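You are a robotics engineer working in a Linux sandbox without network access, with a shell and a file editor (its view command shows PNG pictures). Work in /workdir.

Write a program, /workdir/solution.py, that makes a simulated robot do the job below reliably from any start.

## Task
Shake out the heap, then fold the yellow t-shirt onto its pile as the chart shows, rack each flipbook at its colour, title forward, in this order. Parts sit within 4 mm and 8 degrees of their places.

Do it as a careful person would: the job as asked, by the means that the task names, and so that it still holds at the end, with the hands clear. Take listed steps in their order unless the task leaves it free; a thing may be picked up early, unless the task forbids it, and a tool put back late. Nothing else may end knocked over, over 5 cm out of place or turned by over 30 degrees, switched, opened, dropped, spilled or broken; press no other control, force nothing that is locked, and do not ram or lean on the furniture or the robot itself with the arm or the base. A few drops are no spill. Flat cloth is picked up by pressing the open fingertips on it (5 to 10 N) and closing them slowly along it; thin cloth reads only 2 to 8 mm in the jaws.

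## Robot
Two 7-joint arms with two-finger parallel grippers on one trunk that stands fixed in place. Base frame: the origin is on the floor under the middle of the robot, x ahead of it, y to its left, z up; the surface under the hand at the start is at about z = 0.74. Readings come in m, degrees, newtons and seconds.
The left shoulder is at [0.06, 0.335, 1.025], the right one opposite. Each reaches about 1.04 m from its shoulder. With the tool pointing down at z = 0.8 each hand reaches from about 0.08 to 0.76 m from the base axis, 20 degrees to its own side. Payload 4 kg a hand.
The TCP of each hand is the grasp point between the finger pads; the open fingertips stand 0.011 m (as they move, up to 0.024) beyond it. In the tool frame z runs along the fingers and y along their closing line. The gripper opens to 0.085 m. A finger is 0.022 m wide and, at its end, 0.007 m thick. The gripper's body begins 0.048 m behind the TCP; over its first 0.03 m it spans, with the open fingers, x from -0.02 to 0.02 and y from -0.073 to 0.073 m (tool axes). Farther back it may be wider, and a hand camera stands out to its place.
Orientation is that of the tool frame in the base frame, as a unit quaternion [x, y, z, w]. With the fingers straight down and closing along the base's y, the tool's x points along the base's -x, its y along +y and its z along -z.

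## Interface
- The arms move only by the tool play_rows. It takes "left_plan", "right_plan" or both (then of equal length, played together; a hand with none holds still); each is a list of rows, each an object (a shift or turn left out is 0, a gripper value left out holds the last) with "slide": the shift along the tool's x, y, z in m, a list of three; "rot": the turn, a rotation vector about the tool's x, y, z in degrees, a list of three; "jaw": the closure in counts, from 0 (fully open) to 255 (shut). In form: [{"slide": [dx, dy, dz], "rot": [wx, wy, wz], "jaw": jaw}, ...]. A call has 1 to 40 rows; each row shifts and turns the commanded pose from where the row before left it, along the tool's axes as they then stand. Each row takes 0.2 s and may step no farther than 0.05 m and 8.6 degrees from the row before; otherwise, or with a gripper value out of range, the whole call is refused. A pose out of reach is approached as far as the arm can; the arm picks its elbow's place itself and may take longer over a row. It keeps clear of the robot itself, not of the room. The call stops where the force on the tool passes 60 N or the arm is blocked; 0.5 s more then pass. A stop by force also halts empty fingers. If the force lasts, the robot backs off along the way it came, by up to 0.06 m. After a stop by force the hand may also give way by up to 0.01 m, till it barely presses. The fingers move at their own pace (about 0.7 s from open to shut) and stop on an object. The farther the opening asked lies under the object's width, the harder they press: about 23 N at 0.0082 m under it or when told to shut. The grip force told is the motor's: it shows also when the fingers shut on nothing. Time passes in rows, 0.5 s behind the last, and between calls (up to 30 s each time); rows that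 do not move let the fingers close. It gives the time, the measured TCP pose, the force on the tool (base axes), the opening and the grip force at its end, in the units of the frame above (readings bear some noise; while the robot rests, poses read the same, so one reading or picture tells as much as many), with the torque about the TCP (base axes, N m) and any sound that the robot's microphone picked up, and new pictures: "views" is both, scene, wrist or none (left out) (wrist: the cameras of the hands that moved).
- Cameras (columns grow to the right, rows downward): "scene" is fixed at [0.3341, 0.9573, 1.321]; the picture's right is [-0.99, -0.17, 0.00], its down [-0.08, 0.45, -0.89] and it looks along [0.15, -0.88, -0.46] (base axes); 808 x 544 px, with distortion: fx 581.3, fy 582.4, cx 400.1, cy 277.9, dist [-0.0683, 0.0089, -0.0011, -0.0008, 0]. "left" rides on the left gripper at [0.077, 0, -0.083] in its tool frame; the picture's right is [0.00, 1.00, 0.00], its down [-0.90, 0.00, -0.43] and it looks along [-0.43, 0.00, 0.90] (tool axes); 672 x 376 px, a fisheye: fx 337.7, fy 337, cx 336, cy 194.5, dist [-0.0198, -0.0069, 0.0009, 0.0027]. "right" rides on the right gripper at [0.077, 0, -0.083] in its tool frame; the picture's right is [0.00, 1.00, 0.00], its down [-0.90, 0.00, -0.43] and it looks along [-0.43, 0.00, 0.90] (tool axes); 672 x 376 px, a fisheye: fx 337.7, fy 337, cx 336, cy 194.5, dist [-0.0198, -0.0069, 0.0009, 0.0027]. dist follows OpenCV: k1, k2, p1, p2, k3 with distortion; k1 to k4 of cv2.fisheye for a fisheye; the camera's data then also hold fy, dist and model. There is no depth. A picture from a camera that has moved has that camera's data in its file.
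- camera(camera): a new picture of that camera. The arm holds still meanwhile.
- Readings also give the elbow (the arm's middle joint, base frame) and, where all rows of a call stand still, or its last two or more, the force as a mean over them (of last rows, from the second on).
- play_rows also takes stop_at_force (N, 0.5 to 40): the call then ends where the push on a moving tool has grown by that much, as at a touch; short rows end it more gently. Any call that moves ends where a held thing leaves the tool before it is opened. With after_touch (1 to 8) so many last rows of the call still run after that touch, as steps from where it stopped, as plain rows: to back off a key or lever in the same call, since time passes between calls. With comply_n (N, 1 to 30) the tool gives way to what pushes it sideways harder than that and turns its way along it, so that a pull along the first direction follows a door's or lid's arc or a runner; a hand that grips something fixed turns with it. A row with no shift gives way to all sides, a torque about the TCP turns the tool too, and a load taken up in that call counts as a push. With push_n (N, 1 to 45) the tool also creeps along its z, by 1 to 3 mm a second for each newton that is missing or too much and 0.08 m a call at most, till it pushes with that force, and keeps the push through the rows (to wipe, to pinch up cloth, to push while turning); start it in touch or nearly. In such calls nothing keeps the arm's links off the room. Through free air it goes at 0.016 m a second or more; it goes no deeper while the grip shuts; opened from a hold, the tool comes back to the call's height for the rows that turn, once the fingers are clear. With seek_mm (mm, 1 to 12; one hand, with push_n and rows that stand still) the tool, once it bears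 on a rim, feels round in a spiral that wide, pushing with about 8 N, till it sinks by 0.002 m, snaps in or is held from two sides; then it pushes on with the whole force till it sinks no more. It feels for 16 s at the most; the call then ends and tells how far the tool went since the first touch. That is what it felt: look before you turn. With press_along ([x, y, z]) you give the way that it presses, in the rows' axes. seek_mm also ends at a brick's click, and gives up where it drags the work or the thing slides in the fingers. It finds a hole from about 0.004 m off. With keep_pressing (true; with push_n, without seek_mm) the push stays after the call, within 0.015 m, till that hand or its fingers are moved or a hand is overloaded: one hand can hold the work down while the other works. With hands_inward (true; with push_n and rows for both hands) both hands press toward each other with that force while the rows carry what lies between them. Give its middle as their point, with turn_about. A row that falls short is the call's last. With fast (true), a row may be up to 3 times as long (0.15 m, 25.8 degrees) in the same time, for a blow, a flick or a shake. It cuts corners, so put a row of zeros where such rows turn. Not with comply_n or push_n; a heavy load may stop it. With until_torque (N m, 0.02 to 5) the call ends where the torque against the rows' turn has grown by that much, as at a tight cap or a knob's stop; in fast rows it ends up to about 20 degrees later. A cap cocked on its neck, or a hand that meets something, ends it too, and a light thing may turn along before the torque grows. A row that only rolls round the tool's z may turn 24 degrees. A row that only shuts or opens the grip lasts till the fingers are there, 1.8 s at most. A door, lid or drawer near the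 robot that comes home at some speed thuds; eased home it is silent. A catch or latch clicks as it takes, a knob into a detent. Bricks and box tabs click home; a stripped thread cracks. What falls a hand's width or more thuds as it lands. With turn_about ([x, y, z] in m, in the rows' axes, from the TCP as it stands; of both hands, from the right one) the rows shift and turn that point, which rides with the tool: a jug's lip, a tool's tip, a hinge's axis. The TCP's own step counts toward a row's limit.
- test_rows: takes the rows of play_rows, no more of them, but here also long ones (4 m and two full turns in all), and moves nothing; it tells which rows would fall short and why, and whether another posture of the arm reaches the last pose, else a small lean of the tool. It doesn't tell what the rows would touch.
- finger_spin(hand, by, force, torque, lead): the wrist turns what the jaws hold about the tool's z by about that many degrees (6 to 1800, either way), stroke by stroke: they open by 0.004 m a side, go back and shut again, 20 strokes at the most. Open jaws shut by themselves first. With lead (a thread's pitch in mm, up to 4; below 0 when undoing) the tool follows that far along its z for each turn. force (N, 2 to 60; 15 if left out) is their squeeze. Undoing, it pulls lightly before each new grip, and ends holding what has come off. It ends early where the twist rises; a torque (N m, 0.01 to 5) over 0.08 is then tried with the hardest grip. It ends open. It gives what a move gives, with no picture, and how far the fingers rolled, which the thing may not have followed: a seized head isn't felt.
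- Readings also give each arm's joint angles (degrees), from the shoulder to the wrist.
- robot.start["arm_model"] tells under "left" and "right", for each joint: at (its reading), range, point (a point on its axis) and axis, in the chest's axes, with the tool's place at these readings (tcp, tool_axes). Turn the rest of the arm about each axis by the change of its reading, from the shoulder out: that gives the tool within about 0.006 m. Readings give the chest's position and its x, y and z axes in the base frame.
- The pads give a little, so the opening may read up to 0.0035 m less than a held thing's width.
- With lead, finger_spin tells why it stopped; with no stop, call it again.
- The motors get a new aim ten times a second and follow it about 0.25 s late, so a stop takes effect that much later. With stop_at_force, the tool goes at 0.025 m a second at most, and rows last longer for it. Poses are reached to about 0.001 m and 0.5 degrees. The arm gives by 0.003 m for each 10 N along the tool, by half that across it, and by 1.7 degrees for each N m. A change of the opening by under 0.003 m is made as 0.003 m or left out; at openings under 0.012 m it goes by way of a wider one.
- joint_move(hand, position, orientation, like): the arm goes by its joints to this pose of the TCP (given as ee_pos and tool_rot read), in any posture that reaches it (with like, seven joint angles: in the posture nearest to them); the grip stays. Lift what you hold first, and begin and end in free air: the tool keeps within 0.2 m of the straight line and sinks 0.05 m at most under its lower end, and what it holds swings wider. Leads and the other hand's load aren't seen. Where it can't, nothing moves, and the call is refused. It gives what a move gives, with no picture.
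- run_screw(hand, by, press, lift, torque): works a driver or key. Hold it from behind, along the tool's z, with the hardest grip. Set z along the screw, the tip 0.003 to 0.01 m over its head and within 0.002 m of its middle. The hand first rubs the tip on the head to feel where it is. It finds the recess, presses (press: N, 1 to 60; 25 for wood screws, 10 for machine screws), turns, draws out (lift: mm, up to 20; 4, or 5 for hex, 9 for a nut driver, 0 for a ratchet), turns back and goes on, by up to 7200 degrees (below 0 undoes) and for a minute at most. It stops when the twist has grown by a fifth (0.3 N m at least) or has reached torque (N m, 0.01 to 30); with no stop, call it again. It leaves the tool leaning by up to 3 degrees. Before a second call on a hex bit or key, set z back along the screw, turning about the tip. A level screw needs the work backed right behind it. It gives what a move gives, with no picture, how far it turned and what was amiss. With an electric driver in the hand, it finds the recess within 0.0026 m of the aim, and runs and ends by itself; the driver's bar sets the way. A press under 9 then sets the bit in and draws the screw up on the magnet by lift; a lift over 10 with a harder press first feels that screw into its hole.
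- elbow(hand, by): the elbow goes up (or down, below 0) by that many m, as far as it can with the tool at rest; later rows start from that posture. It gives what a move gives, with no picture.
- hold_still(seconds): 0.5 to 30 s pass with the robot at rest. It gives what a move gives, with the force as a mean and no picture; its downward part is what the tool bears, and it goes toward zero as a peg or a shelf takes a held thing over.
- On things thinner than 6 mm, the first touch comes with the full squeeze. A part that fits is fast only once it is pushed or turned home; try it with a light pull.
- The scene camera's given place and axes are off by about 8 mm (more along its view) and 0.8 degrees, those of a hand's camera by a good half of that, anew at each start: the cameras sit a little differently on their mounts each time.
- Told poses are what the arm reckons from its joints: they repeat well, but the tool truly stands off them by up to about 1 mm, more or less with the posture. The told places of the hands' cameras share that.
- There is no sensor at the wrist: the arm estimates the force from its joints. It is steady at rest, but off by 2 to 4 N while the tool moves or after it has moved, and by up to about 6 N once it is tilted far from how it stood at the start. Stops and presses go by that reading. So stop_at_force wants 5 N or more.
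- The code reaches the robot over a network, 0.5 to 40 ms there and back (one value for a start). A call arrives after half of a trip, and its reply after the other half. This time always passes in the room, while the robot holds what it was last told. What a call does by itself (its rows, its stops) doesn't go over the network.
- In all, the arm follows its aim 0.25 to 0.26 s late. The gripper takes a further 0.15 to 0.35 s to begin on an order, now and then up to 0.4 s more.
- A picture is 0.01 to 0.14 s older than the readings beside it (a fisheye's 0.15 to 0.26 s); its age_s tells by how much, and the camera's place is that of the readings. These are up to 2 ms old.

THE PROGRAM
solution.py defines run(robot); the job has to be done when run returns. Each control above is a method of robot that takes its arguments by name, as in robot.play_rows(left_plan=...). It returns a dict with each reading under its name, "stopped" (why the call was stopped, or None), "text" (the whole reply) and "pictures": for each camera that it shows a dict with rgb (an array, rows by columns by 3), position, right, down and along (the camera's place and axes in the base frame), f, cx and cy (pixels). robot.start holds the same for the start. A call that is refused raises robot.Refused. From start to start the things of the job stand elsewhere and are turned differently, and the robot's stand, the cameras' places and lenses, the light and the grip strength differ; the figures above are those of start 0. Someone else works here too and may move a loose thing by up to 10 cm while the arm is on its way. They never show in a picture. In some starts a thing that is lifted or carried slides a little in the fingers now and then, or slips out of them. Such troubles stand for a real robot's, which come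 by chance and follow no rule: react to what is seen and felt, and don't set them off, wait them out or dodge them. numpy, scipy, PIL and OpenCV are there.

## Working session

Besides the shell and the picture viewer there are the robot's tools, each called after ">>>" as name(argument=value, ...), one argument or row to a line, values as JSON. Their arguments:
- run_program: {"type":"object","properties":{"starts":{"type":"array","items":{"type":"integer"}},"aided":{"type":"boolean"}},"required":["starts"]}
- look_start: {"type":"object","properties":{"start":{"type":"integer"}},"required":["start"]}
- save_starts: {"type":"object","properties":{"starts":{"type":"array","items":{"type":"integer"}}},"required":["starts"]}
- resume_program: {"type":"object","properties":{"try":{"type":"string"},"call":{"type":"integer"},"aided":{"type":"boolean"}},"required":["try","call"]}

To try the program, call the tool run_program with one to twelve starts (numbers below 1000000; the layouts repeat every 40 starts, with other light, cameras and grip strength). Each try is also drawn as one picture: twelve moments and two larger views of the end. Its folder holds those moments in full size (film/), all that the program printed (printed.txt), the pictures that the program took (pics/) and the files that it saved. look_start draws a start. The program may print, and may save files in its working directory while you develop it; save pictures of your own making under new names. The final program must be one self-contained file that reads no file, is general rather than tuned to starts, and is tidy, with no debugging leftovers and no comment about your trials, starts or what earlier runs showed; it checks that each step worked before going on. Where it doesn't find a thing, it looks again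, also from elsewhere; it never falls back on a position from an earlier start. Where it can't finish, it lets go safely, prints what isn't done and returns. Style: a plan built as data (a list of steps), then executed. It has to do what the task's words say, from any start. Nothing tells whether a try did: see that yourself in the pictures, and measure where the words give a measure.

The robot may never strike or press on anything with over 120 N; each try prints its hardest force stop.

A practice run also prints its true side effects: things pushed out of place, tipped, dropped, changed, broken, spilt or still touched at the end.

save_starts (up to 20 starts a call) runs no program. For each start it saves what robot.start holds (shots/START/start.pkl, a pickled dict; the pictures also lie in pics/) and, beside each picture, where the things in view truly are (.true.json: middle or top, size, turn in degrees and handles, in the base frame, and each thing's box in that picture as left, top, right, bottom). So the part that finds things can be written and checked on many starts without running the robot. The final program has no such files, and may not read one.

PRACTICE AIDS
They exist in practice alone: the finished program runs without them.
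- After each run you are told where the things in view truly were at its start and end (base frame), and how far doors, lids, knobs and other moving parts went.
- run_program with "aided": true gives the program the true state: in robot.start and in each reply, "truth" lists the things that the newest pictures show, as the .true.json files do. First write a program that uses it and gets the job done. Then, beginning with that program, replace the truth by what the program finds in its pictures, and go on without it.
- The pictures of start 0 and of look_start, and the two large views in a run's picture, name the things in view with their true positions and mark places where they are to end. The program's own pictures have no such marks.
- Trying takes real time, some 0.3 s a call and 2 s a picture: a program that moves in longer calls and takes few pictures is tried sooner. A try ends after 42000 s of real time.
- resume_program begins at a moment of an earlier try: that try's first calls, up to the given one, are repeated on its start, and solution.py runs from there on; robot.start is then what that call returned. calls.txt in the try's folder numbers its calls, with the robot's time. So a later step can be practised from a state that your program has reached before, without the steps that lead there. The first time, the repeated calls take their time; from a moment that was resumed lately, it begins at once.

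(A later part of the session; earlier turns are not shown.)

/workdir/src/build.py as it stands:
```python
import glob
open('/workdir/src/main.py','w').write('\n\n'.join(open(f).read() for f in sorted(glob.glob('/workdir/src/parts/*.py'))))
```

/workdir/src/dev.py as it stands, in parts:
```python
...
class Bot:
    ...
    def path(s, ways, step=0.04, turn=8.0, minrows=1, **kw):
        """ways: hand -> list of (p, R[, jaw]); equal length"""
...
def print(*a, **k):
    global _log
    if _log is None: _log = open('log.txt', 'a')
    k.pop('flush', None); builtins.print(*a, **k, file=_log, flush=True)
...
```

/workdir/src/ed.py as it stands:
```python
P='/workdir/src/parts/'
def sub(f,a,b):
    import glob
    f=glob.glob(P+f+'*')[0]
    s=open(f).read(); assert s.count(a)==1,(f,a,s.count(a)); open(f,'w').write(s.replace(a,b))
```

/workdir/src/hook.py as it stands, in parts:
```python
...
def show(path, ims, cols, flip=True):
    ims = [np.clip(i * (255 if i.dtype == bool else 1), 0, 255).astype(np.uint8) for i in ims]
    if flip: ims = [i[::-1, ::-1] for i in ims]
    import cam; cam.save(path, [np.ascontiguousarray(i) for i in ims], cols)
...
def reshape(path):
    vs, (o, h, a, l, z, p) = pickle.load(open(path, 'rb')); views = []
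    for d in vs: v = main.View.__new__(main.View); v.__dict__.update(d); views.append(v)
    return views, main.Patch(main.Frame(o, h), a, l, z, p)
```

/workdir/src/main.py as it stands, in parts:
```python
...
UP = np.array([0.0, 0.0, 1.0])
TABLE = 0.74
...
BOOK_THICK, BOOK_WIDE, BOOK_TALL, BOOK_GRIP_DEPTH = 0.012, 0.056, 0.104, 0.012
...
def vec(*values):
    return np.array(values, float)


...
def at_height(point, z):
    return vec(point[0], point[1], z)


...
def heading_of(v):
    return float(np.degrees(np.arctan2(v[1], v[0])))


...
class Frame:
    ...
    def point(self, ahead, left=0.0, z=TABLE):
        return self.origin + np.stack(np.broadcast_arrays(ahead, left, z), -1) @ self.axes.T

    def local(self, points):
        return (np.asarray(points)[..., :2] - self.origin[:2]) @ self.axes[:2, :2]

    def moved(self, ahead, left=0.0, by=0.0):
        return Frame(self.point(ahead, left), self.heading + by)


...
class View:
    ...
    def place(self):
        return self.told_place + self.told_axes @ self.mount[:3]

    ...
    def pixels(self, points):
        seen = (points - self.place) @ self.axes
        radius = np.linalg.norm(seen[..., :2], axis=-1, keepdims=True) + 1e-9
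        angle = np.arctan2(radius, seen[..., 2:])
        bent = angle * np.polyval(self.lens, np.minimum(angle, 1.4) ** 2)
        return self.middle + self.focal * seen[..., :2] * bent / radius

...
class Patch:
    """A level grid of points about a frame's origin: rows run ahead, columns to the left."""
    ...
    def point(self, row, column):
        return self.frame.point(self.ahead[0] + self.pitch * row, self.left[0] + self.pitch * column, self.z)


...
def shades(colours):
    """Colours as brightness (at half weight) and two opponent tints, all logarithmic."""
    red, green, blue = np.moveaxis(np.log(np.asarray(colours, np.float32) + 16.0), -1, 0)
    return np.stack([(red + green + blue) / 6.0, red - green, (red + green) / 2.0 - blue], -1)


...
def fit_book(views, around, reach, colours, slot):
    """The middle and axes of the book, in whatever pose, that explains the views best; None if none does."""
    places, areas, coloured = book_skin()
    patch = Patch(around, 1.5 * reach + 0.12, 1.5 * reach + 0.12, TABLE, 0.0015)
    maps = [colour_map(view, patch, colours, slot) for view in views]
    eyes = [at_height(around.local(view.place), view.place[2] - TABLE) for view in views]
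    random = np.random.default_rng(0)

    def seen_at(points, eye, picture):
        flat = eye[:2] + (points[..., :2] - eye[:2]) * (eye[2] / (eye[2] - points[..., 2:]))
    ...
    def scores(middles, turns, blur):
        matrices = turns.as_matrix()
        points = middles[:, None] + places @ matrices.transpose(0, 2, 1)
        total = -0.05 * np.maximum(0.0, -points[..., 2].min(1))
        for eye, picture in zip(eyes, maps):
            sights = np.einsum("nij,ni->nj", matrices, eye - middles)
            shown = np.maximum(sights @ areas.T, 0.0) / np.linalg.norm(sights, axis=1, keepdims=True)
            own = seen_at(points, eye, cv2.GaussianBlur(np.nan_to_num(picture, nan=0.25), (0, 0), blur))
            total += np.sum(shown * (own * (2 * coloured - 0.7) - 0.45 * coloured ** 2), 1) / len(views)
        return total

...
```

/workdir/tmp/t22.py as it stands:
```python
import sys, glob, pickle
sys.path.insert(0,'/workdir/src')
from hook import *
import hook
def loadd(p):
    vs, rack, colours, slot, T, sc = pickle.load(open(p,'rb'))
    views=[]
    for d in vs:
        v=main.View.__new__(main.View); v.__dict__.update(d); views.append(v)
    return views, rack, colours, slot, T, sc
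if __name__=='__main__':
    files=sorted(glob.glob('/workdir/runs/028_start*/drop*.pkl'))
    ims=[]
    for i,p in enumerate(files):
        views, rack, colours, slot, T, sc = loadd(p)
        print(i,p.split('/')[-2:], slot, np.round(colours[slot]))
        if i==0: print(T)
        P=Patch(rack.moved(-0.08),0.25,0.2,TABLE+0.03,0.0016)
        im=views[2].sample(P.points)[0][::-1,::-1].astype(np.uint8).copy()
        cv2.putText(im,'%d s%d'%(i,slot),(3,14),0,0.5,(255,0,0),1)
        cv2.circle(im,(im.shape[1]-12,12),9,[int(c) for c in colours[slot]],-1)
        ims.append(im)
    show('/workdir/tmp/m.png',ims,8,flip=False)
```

View /workdir/tmp/m.png

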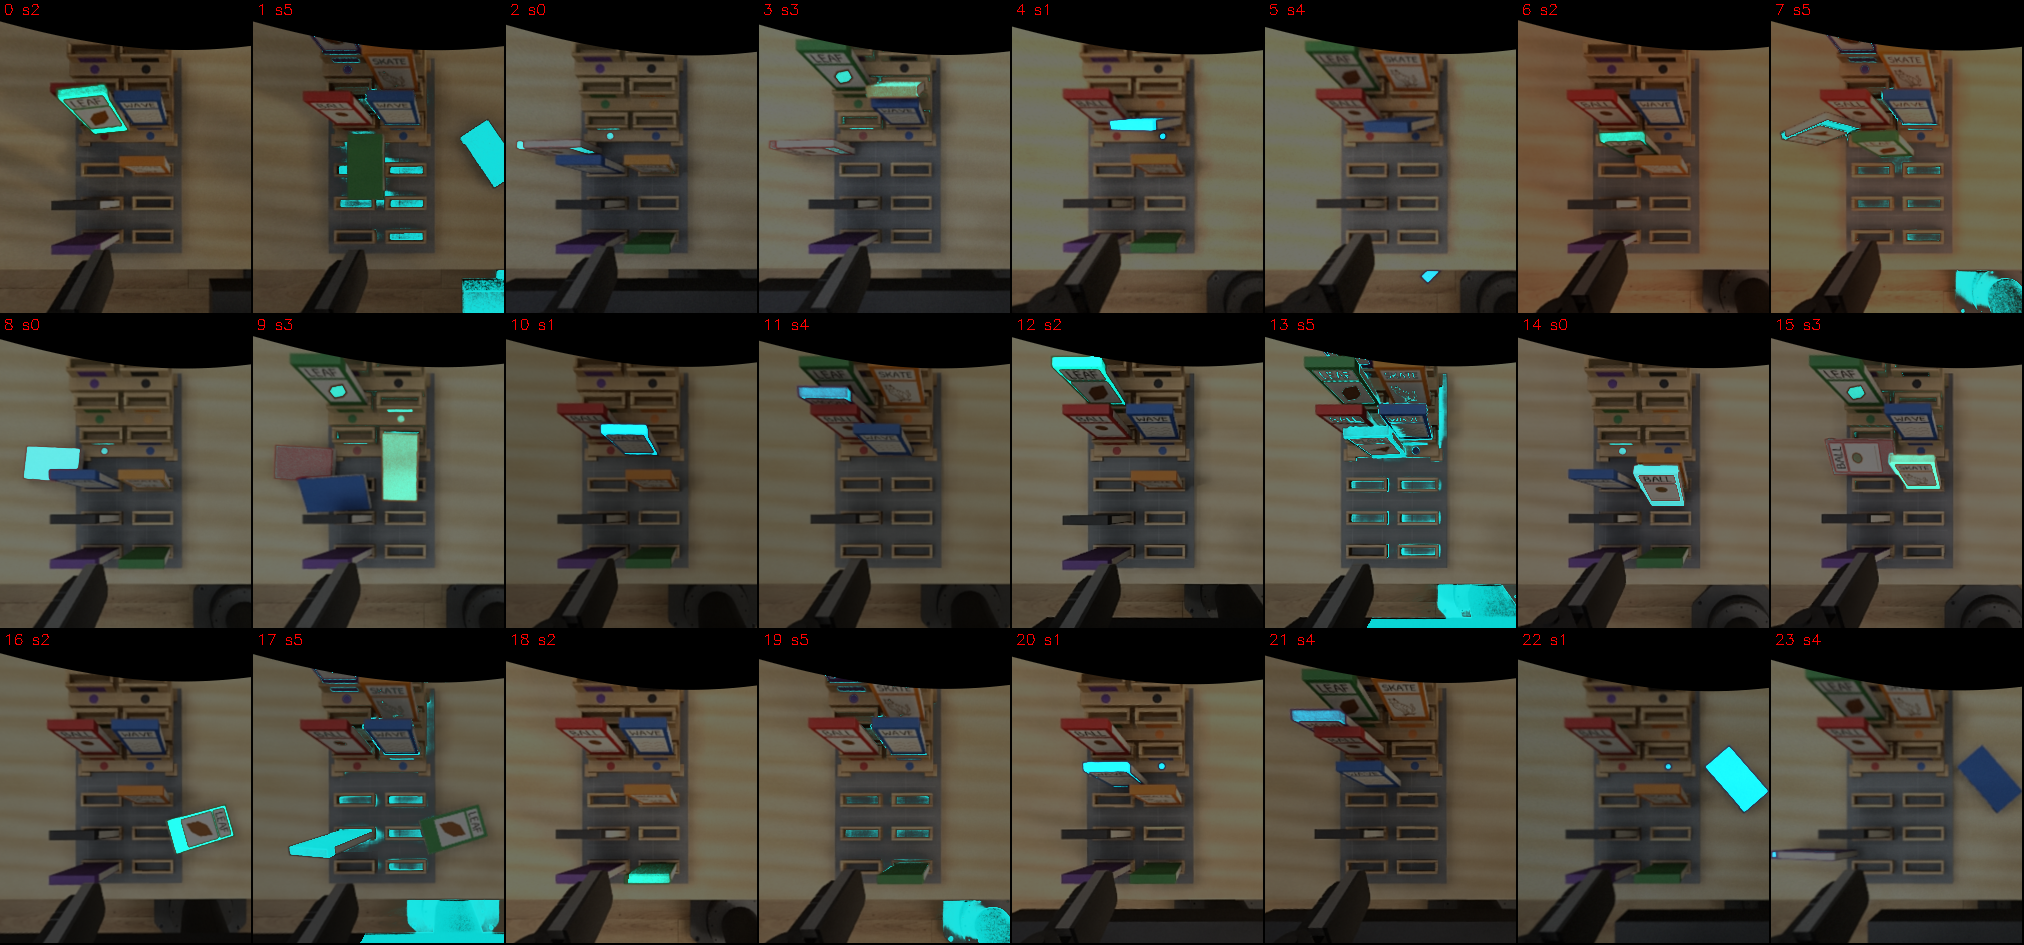

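```bash
cd /workdir/src; python3 - <<'E'
from ed import sub
sub('45', """np.exp(4 * (shade[..., 0] - 0.08)))
""", """np.exp(4 * (shade[..., 0] - 0.04)))
        seen &= patch.points[..., 0] > TABLE_EDGE
""")
sub('00', "TABLE = 0.74\n", "TABLE, TABLE_EDGE = 0.74, 0.22\n")
E
python3 build.py; cd ..; cat > tmp/t25.py <<'E'
import sys,time; sys.path.insert(0,'/workdir/tmp')
from t22 import *
files=sorted(glob.glob('/workdir/runs/028_start*/drop*.pkl'))
ims=[]
sel=[int(a) for a in sys.argv[1:]] or range(24)
def draw(view,mid,ax,im,sc=1):
    c=np.array(list(itertools.product((-.006,.006),(-.028,.028),(-.052,.052))))
    px=view.pixels(mid+c@ax.T)
    for a,b in itertools.combinations(range(8),2):
        if bin(a^b).count('1')==1:
            col=(255,0,255) if c[a,2]>0 and c[b,2]>0 else ((0,255,255) if c[a,0]<0 and c[b,0]<0 else (255,255,0))
            cv2.line(im,tuple(np.round(px[a]).astype(int)),tuple(np.round(px[b]).astype(int)),col,1)
for i in sel:
    views, rack, colours, slot, T, sc = loadd(files[i])
    t=time.time()
    r=fit_book(views,rack.moved(-0.06),0.24,colours,slot)
    if r is None: print(i,'none'); continue
    mid,ax=r
    tt=min(T,key=lambda t:np.linalg.norm(np.array(t['centre'])-mid))
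    print(i,slot,'err',np.round(1000*(mid-tt['centre']),1),'tilt %.0f'%np.degrees(np.arccos(ax[2,2])),tt['tilt'],'yaw %.0f'%heading_of(-ax[:,1]),tt['yaw'],'%.1fs'%(time.time()-t),flush=True)
    pair=[]
    for v in (views[2],views[0]) if mid[0]<rack.origin[0]-0.03 else (views[1],views[0]):
        im=v.rgb.copy(); draw(v,mid,ax,im); c=v.pixels(mid); pair.append(cv2.getRectSubPix(im,(160,160),(float(c[0]),float(c[1]))))
    im=np.hstack(pair); cv2.putText(im,str(i),(3,14),0,0.5,(255,0,0),1); ims.append(im)
show('/workdir/tmp/m.png',ims,6,flip=False)
E
python3 tmp/t25.py 2>&1 | paste - - 
```

```text
fit 0.00015615881861415838	0 none
fit 0.0018722448998889064	1 5 err [-1.5  0.8  0.8] tilt 90 90 yaw 124 123.0 4.7s
fit 0.0003413273020878254	2 0 err [-0.1 -2.3 11.8] tilt 76 98 yaw -97 90.0 4.8s
fit 0.0014283863432745204	3 3 err [-0.1  0.2 -2.6] tilt 150 31 yaw 90 -90.0 5.4s
fit 0.0007761732936100923	4 1 err [-0.1 -0.  -3.1] tilt 24 26 yaw -94 -95.0 5.3s
fit -0.0001958403001273498	5 none
fit -3.148779646175254e-05	6 none
fit 0.00010997850640441181	7 none
fit 0.002943682118594885	8 0 err [0.3 2.  0.3] tilt 76 102 yaw -6 174.0 5.4s
fit 0.002291523461871922	9 3 err [-1.4  2.3 -3.8] tilt 79 99 yaw 90 -92.0 4.9s
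fit 0.00022032312832035832	10 1 err [ 17.3 -16.8  -0.6] tilt 155 0 yaw -98 -91.0 5.2s
fit 3.150524023373574e-05	11 none
fit 0.0003471176008862212	12 2 err [-0.2  2.1  1.6] tilt 177 0 yaw 90 -90.0 4.8s
fit 0.00020988190279328537	13 5 err [-9.2 23.7 -7.2] tilt 151 0 yaw 83 -90.0 5.0s
fit 0.0005200204965359772	14 0 err [-1.5 -0.9  2. ] tilt 21 20 yaw -89 -90.0 5.1s
fit 0.0003743344560982069	15 3 err [-1.5 -0.6 -2. ] tilt 11 12 yaw -88 -90.0 5.2s
fit 0.00018032884394437716	16 none
fit 0.0010456543517812105	17 5 err [-2.8 -1.6 -1.7] tilt 17 17 yaw -94 -93.0 4.5s
fit -0.00010143756966088488	18 none
fit -4.571252585194489e-06	19 none
fit 0.00016521673621991813	20 none
fit -1.0491854712840568e-05	21 none
fit 0.0036762457151815454	22 1 err [ 0.2 -0.9  0.2] tilt 90 90 yaw 131 -49.0 4.8s
fit -0.00017131982980124095	23 none
```

View /workdir/tmp/m.png

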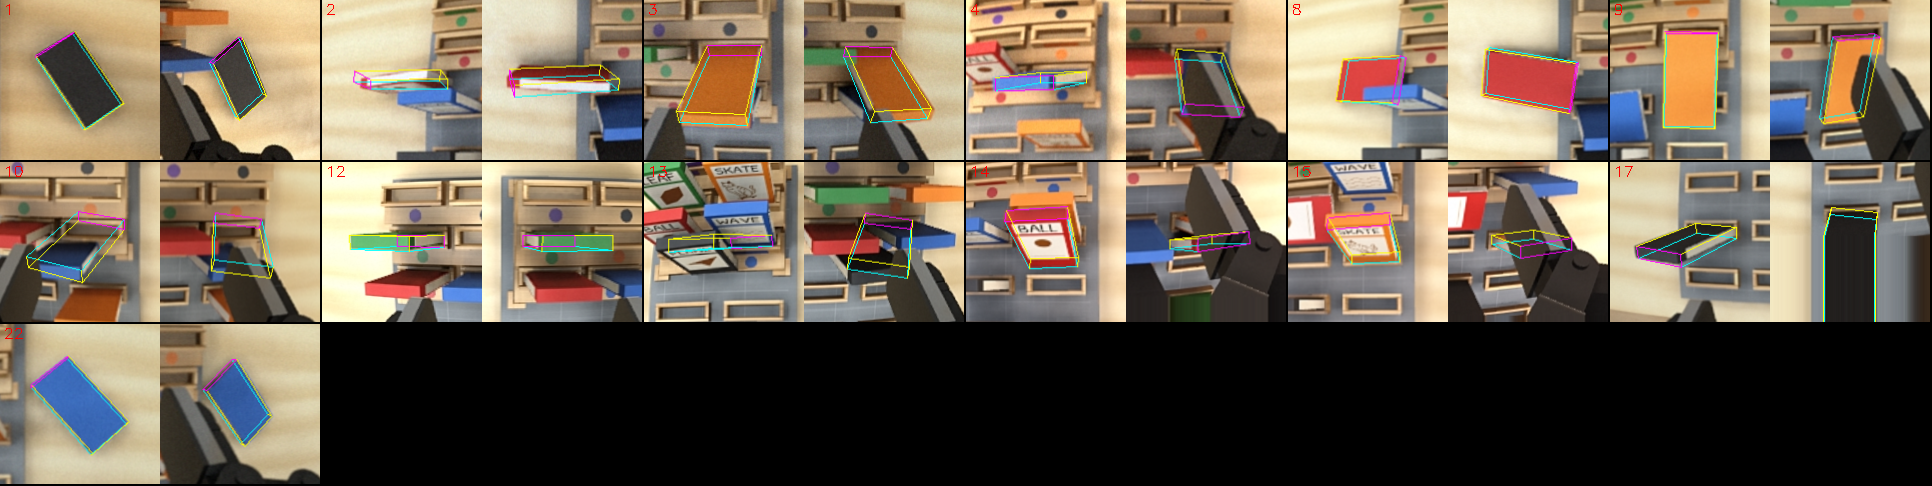

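```bash
cd /workdir; cat > src/parts/45_findfallen.py <<'E'
# ---------------------------------------------------------------- finding a book that has fallen

def book_skin(pitch):
    """Spots on a book (x to its back, y to its spine, z to its top): places, area vectors, and which are white."""
    size = vec(BOOK_THICK, BOOK_WIDE, BOOK_TALL)
    steps = [np.linspace(-length / 2, length / 2, 2 * round(length / pitch) + 1)[1::2] for length in size]
    places, areas = [], []
    for axis, side in itertools.product(range(3), (1, -1)):
        face = list(itertools.product(*steps[:axis], [side * size[axis] / 2], *steps[axis + 1:]))
        places += face
        areas += [side * np.eye(3)[axis] * size.prod() / size[axis] / len(face)] * len(face)
    places, areas = np.array(places), np.array(areas)
    label = (areas[:, 0] < 0) & (np.abs(places[:, 1]) < 0.0235) & (np.abs(places[:, 2] - 0.0115) < 0.036)
    return places, areas, label | (areas[:, 1] < 0)


def book_evidence(view, patch, colours, slot):
    """How much each point of a patch speaks for a coloured and for a white part of a pocket's book."""
    sample, seen = view.sample(patch.points)
    dots = shades(colours)
    black = dots[dots[:, 0].argmin()]
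    shade, wanted = shades(sample) - black, dots[slot] - black
    if wanted.any():
        off = np.linalg.norm(shade[..., 1:] - 1.8 * wanted[1:], axis=-1) / np.linalg.norm(wanted[1:]) / 0.75
    else:
        off = np.maximum(np.linalg.norm(shade[..., 1:], axis=-1) / 0.35, np.exp(4 * (shade[..., 0] - 0.04)))
        seen &= patch.points[..., 0] > TABLE_EDGE
    own = 1 / (1 + off ** 8)
    white = np.exp(-np.sum((shade[..., 1:] - (0.0, 0.05)) ** 2, -1) / 0.12 ** 2) * np.clip(8 * shade[..., 0] - 1.2, 0, 1)
    return (np.stack([1.25 * own - 0.25, 0.6 * white - 0.6 * own - 0.2], -1) * seen[..., None]).astype(np.float32)


def fit_book(views, around, reach, colours, slot):
    """The middle and axes of the book, in whatever pose, that explains the views best; None if none does."""
    patch = Patch(around, 1.4 * reach + 0.14, 1.4 * reach + 0.14, TABLE, 0.001)
    maps = [book_evidence(view, patch, colours, slot).swapaxes(0, 1) for view in views]
    eyes = [at_height(around.local(view.place), view.place[2] - TABLE) for view in views]
    random = np.random.default_rng(0)

    def evidence(points, eye, picture, blur):
        flat = eye[:2] + (points[..., :2] - eye[:2]) * (eye[2] / (eye[2] - points[..., 2:]))
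        cells = ((flat - patch.ahead[0]) / patch.pitch).astype(np.float32)
        return cv2.remap(cv2.blur(picture, (blur, blur)), cells, None, cv2.INTER_LINEAR)

    def scores(middles, turns, spread):
        places, areas, white = book_skin(0.0025 + 0.006 * spread)
        matrices = turns.as_matrix()
        points = middles[:, None] + places @ matrices.transpose(0, 2, 1)
        total = -0.05 * np.maximum(0.0, -points[..., 2].min(1)) + 0.0001 * matrices[:, 2, 2]
        for eye, picture in zip(eyes, maps):
            sights = np.einsum("nij,ni->nj", matrices, eye - middles)
            shown = np.maximum(sights @ areas.T, 0.0) / np.linalg.norm(sights, axis=1, keepdims=True)
            found = evidence(points, eye, picture, 2 * round(5 * spread) + 1)
            total += np.sum(shown * np.where(white, found[..., 1], found[..., 0]), 1) / len(views)
        return total

    spots = random.uniform((-reach, -reach, 0.005), (reach, reach, 0.13), (1000, 200, 3))
    votes = sum(np.sqrt(np.abs(evidence(spots, eye, picture.clip(0), 45)[..., 0])) for eye, picture in zip(eyes, maps))
    middles = spots.reshape(-1, 3)[random.choice(np.argsort(-votes.ravel())[:int(100 / reach ** 2)], 15000)]
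    angles = random.normal(0, 1, middles.shape) * np.tile([(15, 20, 8), (180, 8, 8), (180, 90, 90)], (5000, 1))
    turns = Rotation.from_euler("ZYX", angles + np.tile([(0, 0, 0), (0, 90, 0), (0, 0, 0)], (5000, 1)), degrees=True)
    flips = Rotation.from_rotvec(np.pi * np.vstack([np.eye(3), np.zeros((21, 3))]))
    kept = np.argsort(-scores(middles, turns, 1.0))[:200]
    for spread in np.geomspace(1.0, 0.05, 28):
        parents, child = np.repeat(kept, len(flips)), np.tile(np.arange(len(flips)), len(kept))
        jolt = spread * random.normal(size=(len(child), 6)) * (child > 3)[:, None]
        middles = middles[parents] + 0.005 * jolt[:, :3]
        turns = turns[parents] * flips[child] * Rotation.from_rotvec(0.15 * jolt[:, 3:])
        score = scores(middles, turns, spread).reshape(len(kept), -1)
        kept = np.arange(len(kept)) * len(flips) + score.argmax(1)
        kept = kept[np.argsort(-score.max(1))[:max(6, int(0.86 * len(kept)))]]
    print("fit", score.max())
    if score.max() < 0.0001:
        return None
    return around.point(*middles[kept[0]] + TABLE * UP), around.axes @ turns[kept[0]].as_matrix()
E
python3 src/build.py;  python3 tmp/t25.py 2>&1 | paste - - 
```

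```text
fit 0.0005730127110670304	0 2 err [ 0.3 -0.2 -4.1] tilt 8 8 yaw -84 -84.0 12.7s
fit 0.002557845194634674	1 5 err [-2.1  0.5  0.6] tilt 90 90 yaw 124 123.0 12.0s
fit 0.0006436701789583049	2 0 err [-0.3 -2.7  9.9] tilt 77 98 yaw -107 90.0 12.3s
fit 0.0018600369307343952	3 3 err [-0.7 -0.1 -3.5] tilt 30 31 yaw -88 -90.0 10.9s
fit 0.0011272309764984584	4 1 err [ 0.2  0.  -2.2] tilt 23 26 yaw -94 -95.0 10.0s
fit 0.0001274135179123581	5 4 err [-69.9 -74.7  33. ] tilt 33 0 yaw -60 -90.0 11.2s
fit 0.00014311891027303582	6 2 err [-1. -2. -3.] tilt 0 0 yaw -89 -88.0 11.6s
fit 0.0002896572108111216	7 5 err [ -9.1 -23.7  37.9] tilt 23 114 yaw 96 99.0 11.7s
fit 0.003557705540292038	8 0 err [-1.1  0.4 -1.9] tilt 79 102 yaw -6 174.0 11.5s
fit 0.0029822559923108408	9 3 err [ 1.1  1.8 -3.5] tilt 85 99 yaw 89 -92.0 11.3s
fit 0.0006057495708528659	10 1 err [-0.2  0.4 -2.2] tilt 1 0 yaw -90 -91.0 12.0s
fit 0.00017811586733186053	11 4 err [-21.  -23.5  72.2] tilt 40 8 yaw -77 -91.0 11.4s
fit 0.0005719083656376345	12 2 err [ 1.5  0.8 -1.4] tilt 1 0 yaw -89 -90.0 10.3s
fit 0.0006883585744664007	13 5 err [ 13.  -16.2 -16.6] tilt 47 0 yaw 159 -88.0 11.7s
fit 0.0009587299847601295	14 0 err [-1.4  0.4  0.3] tilt 20 20 yaw -90 -90.0 11.7s
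fit 0.0007398826244588201	15 3 err [-0.8  1.5 -3. ] tilt 11 12 yaw -90 -90.0 12.0s
fit 0.0006053020452182788	16 2 err [-7.4 34.7 60.8] tilt 6 103 yaw -163 -164.0 12.4s
fit 0.0016118351054618227	17 5 err [-2.7 -1.4 -2.5] tilt 18 17 yaw -93 -93.0 12.3s
fit 0.0002523196112059082	18 2 err [-7.5 16.9 -6.9] tilt 17 0 yaw 93 -90.0 11.9s
fit 0.0012018323184877933	19 5 err [ -94.4 -109.6  -54.6] tilt 90 0 yaw 163 -90.0 12.9s
fit 0.0004622256164280089	20 1 err [-0.9  1.9 -0.2] tilt 0 0 yaw -89 -89.0 11.5s
fit 8.942859289918451e-05	21 none
fit 0.004170303692060048	22 1 err [-2.  -1.1  0.4] tilt 90 90 yaw 131 -49.0 11.2s
fit 0.0002033488285821462	23 4 err [-2.4 16.5 24.3] tilt 39 96 yaw -86 90.0 11.3s
```

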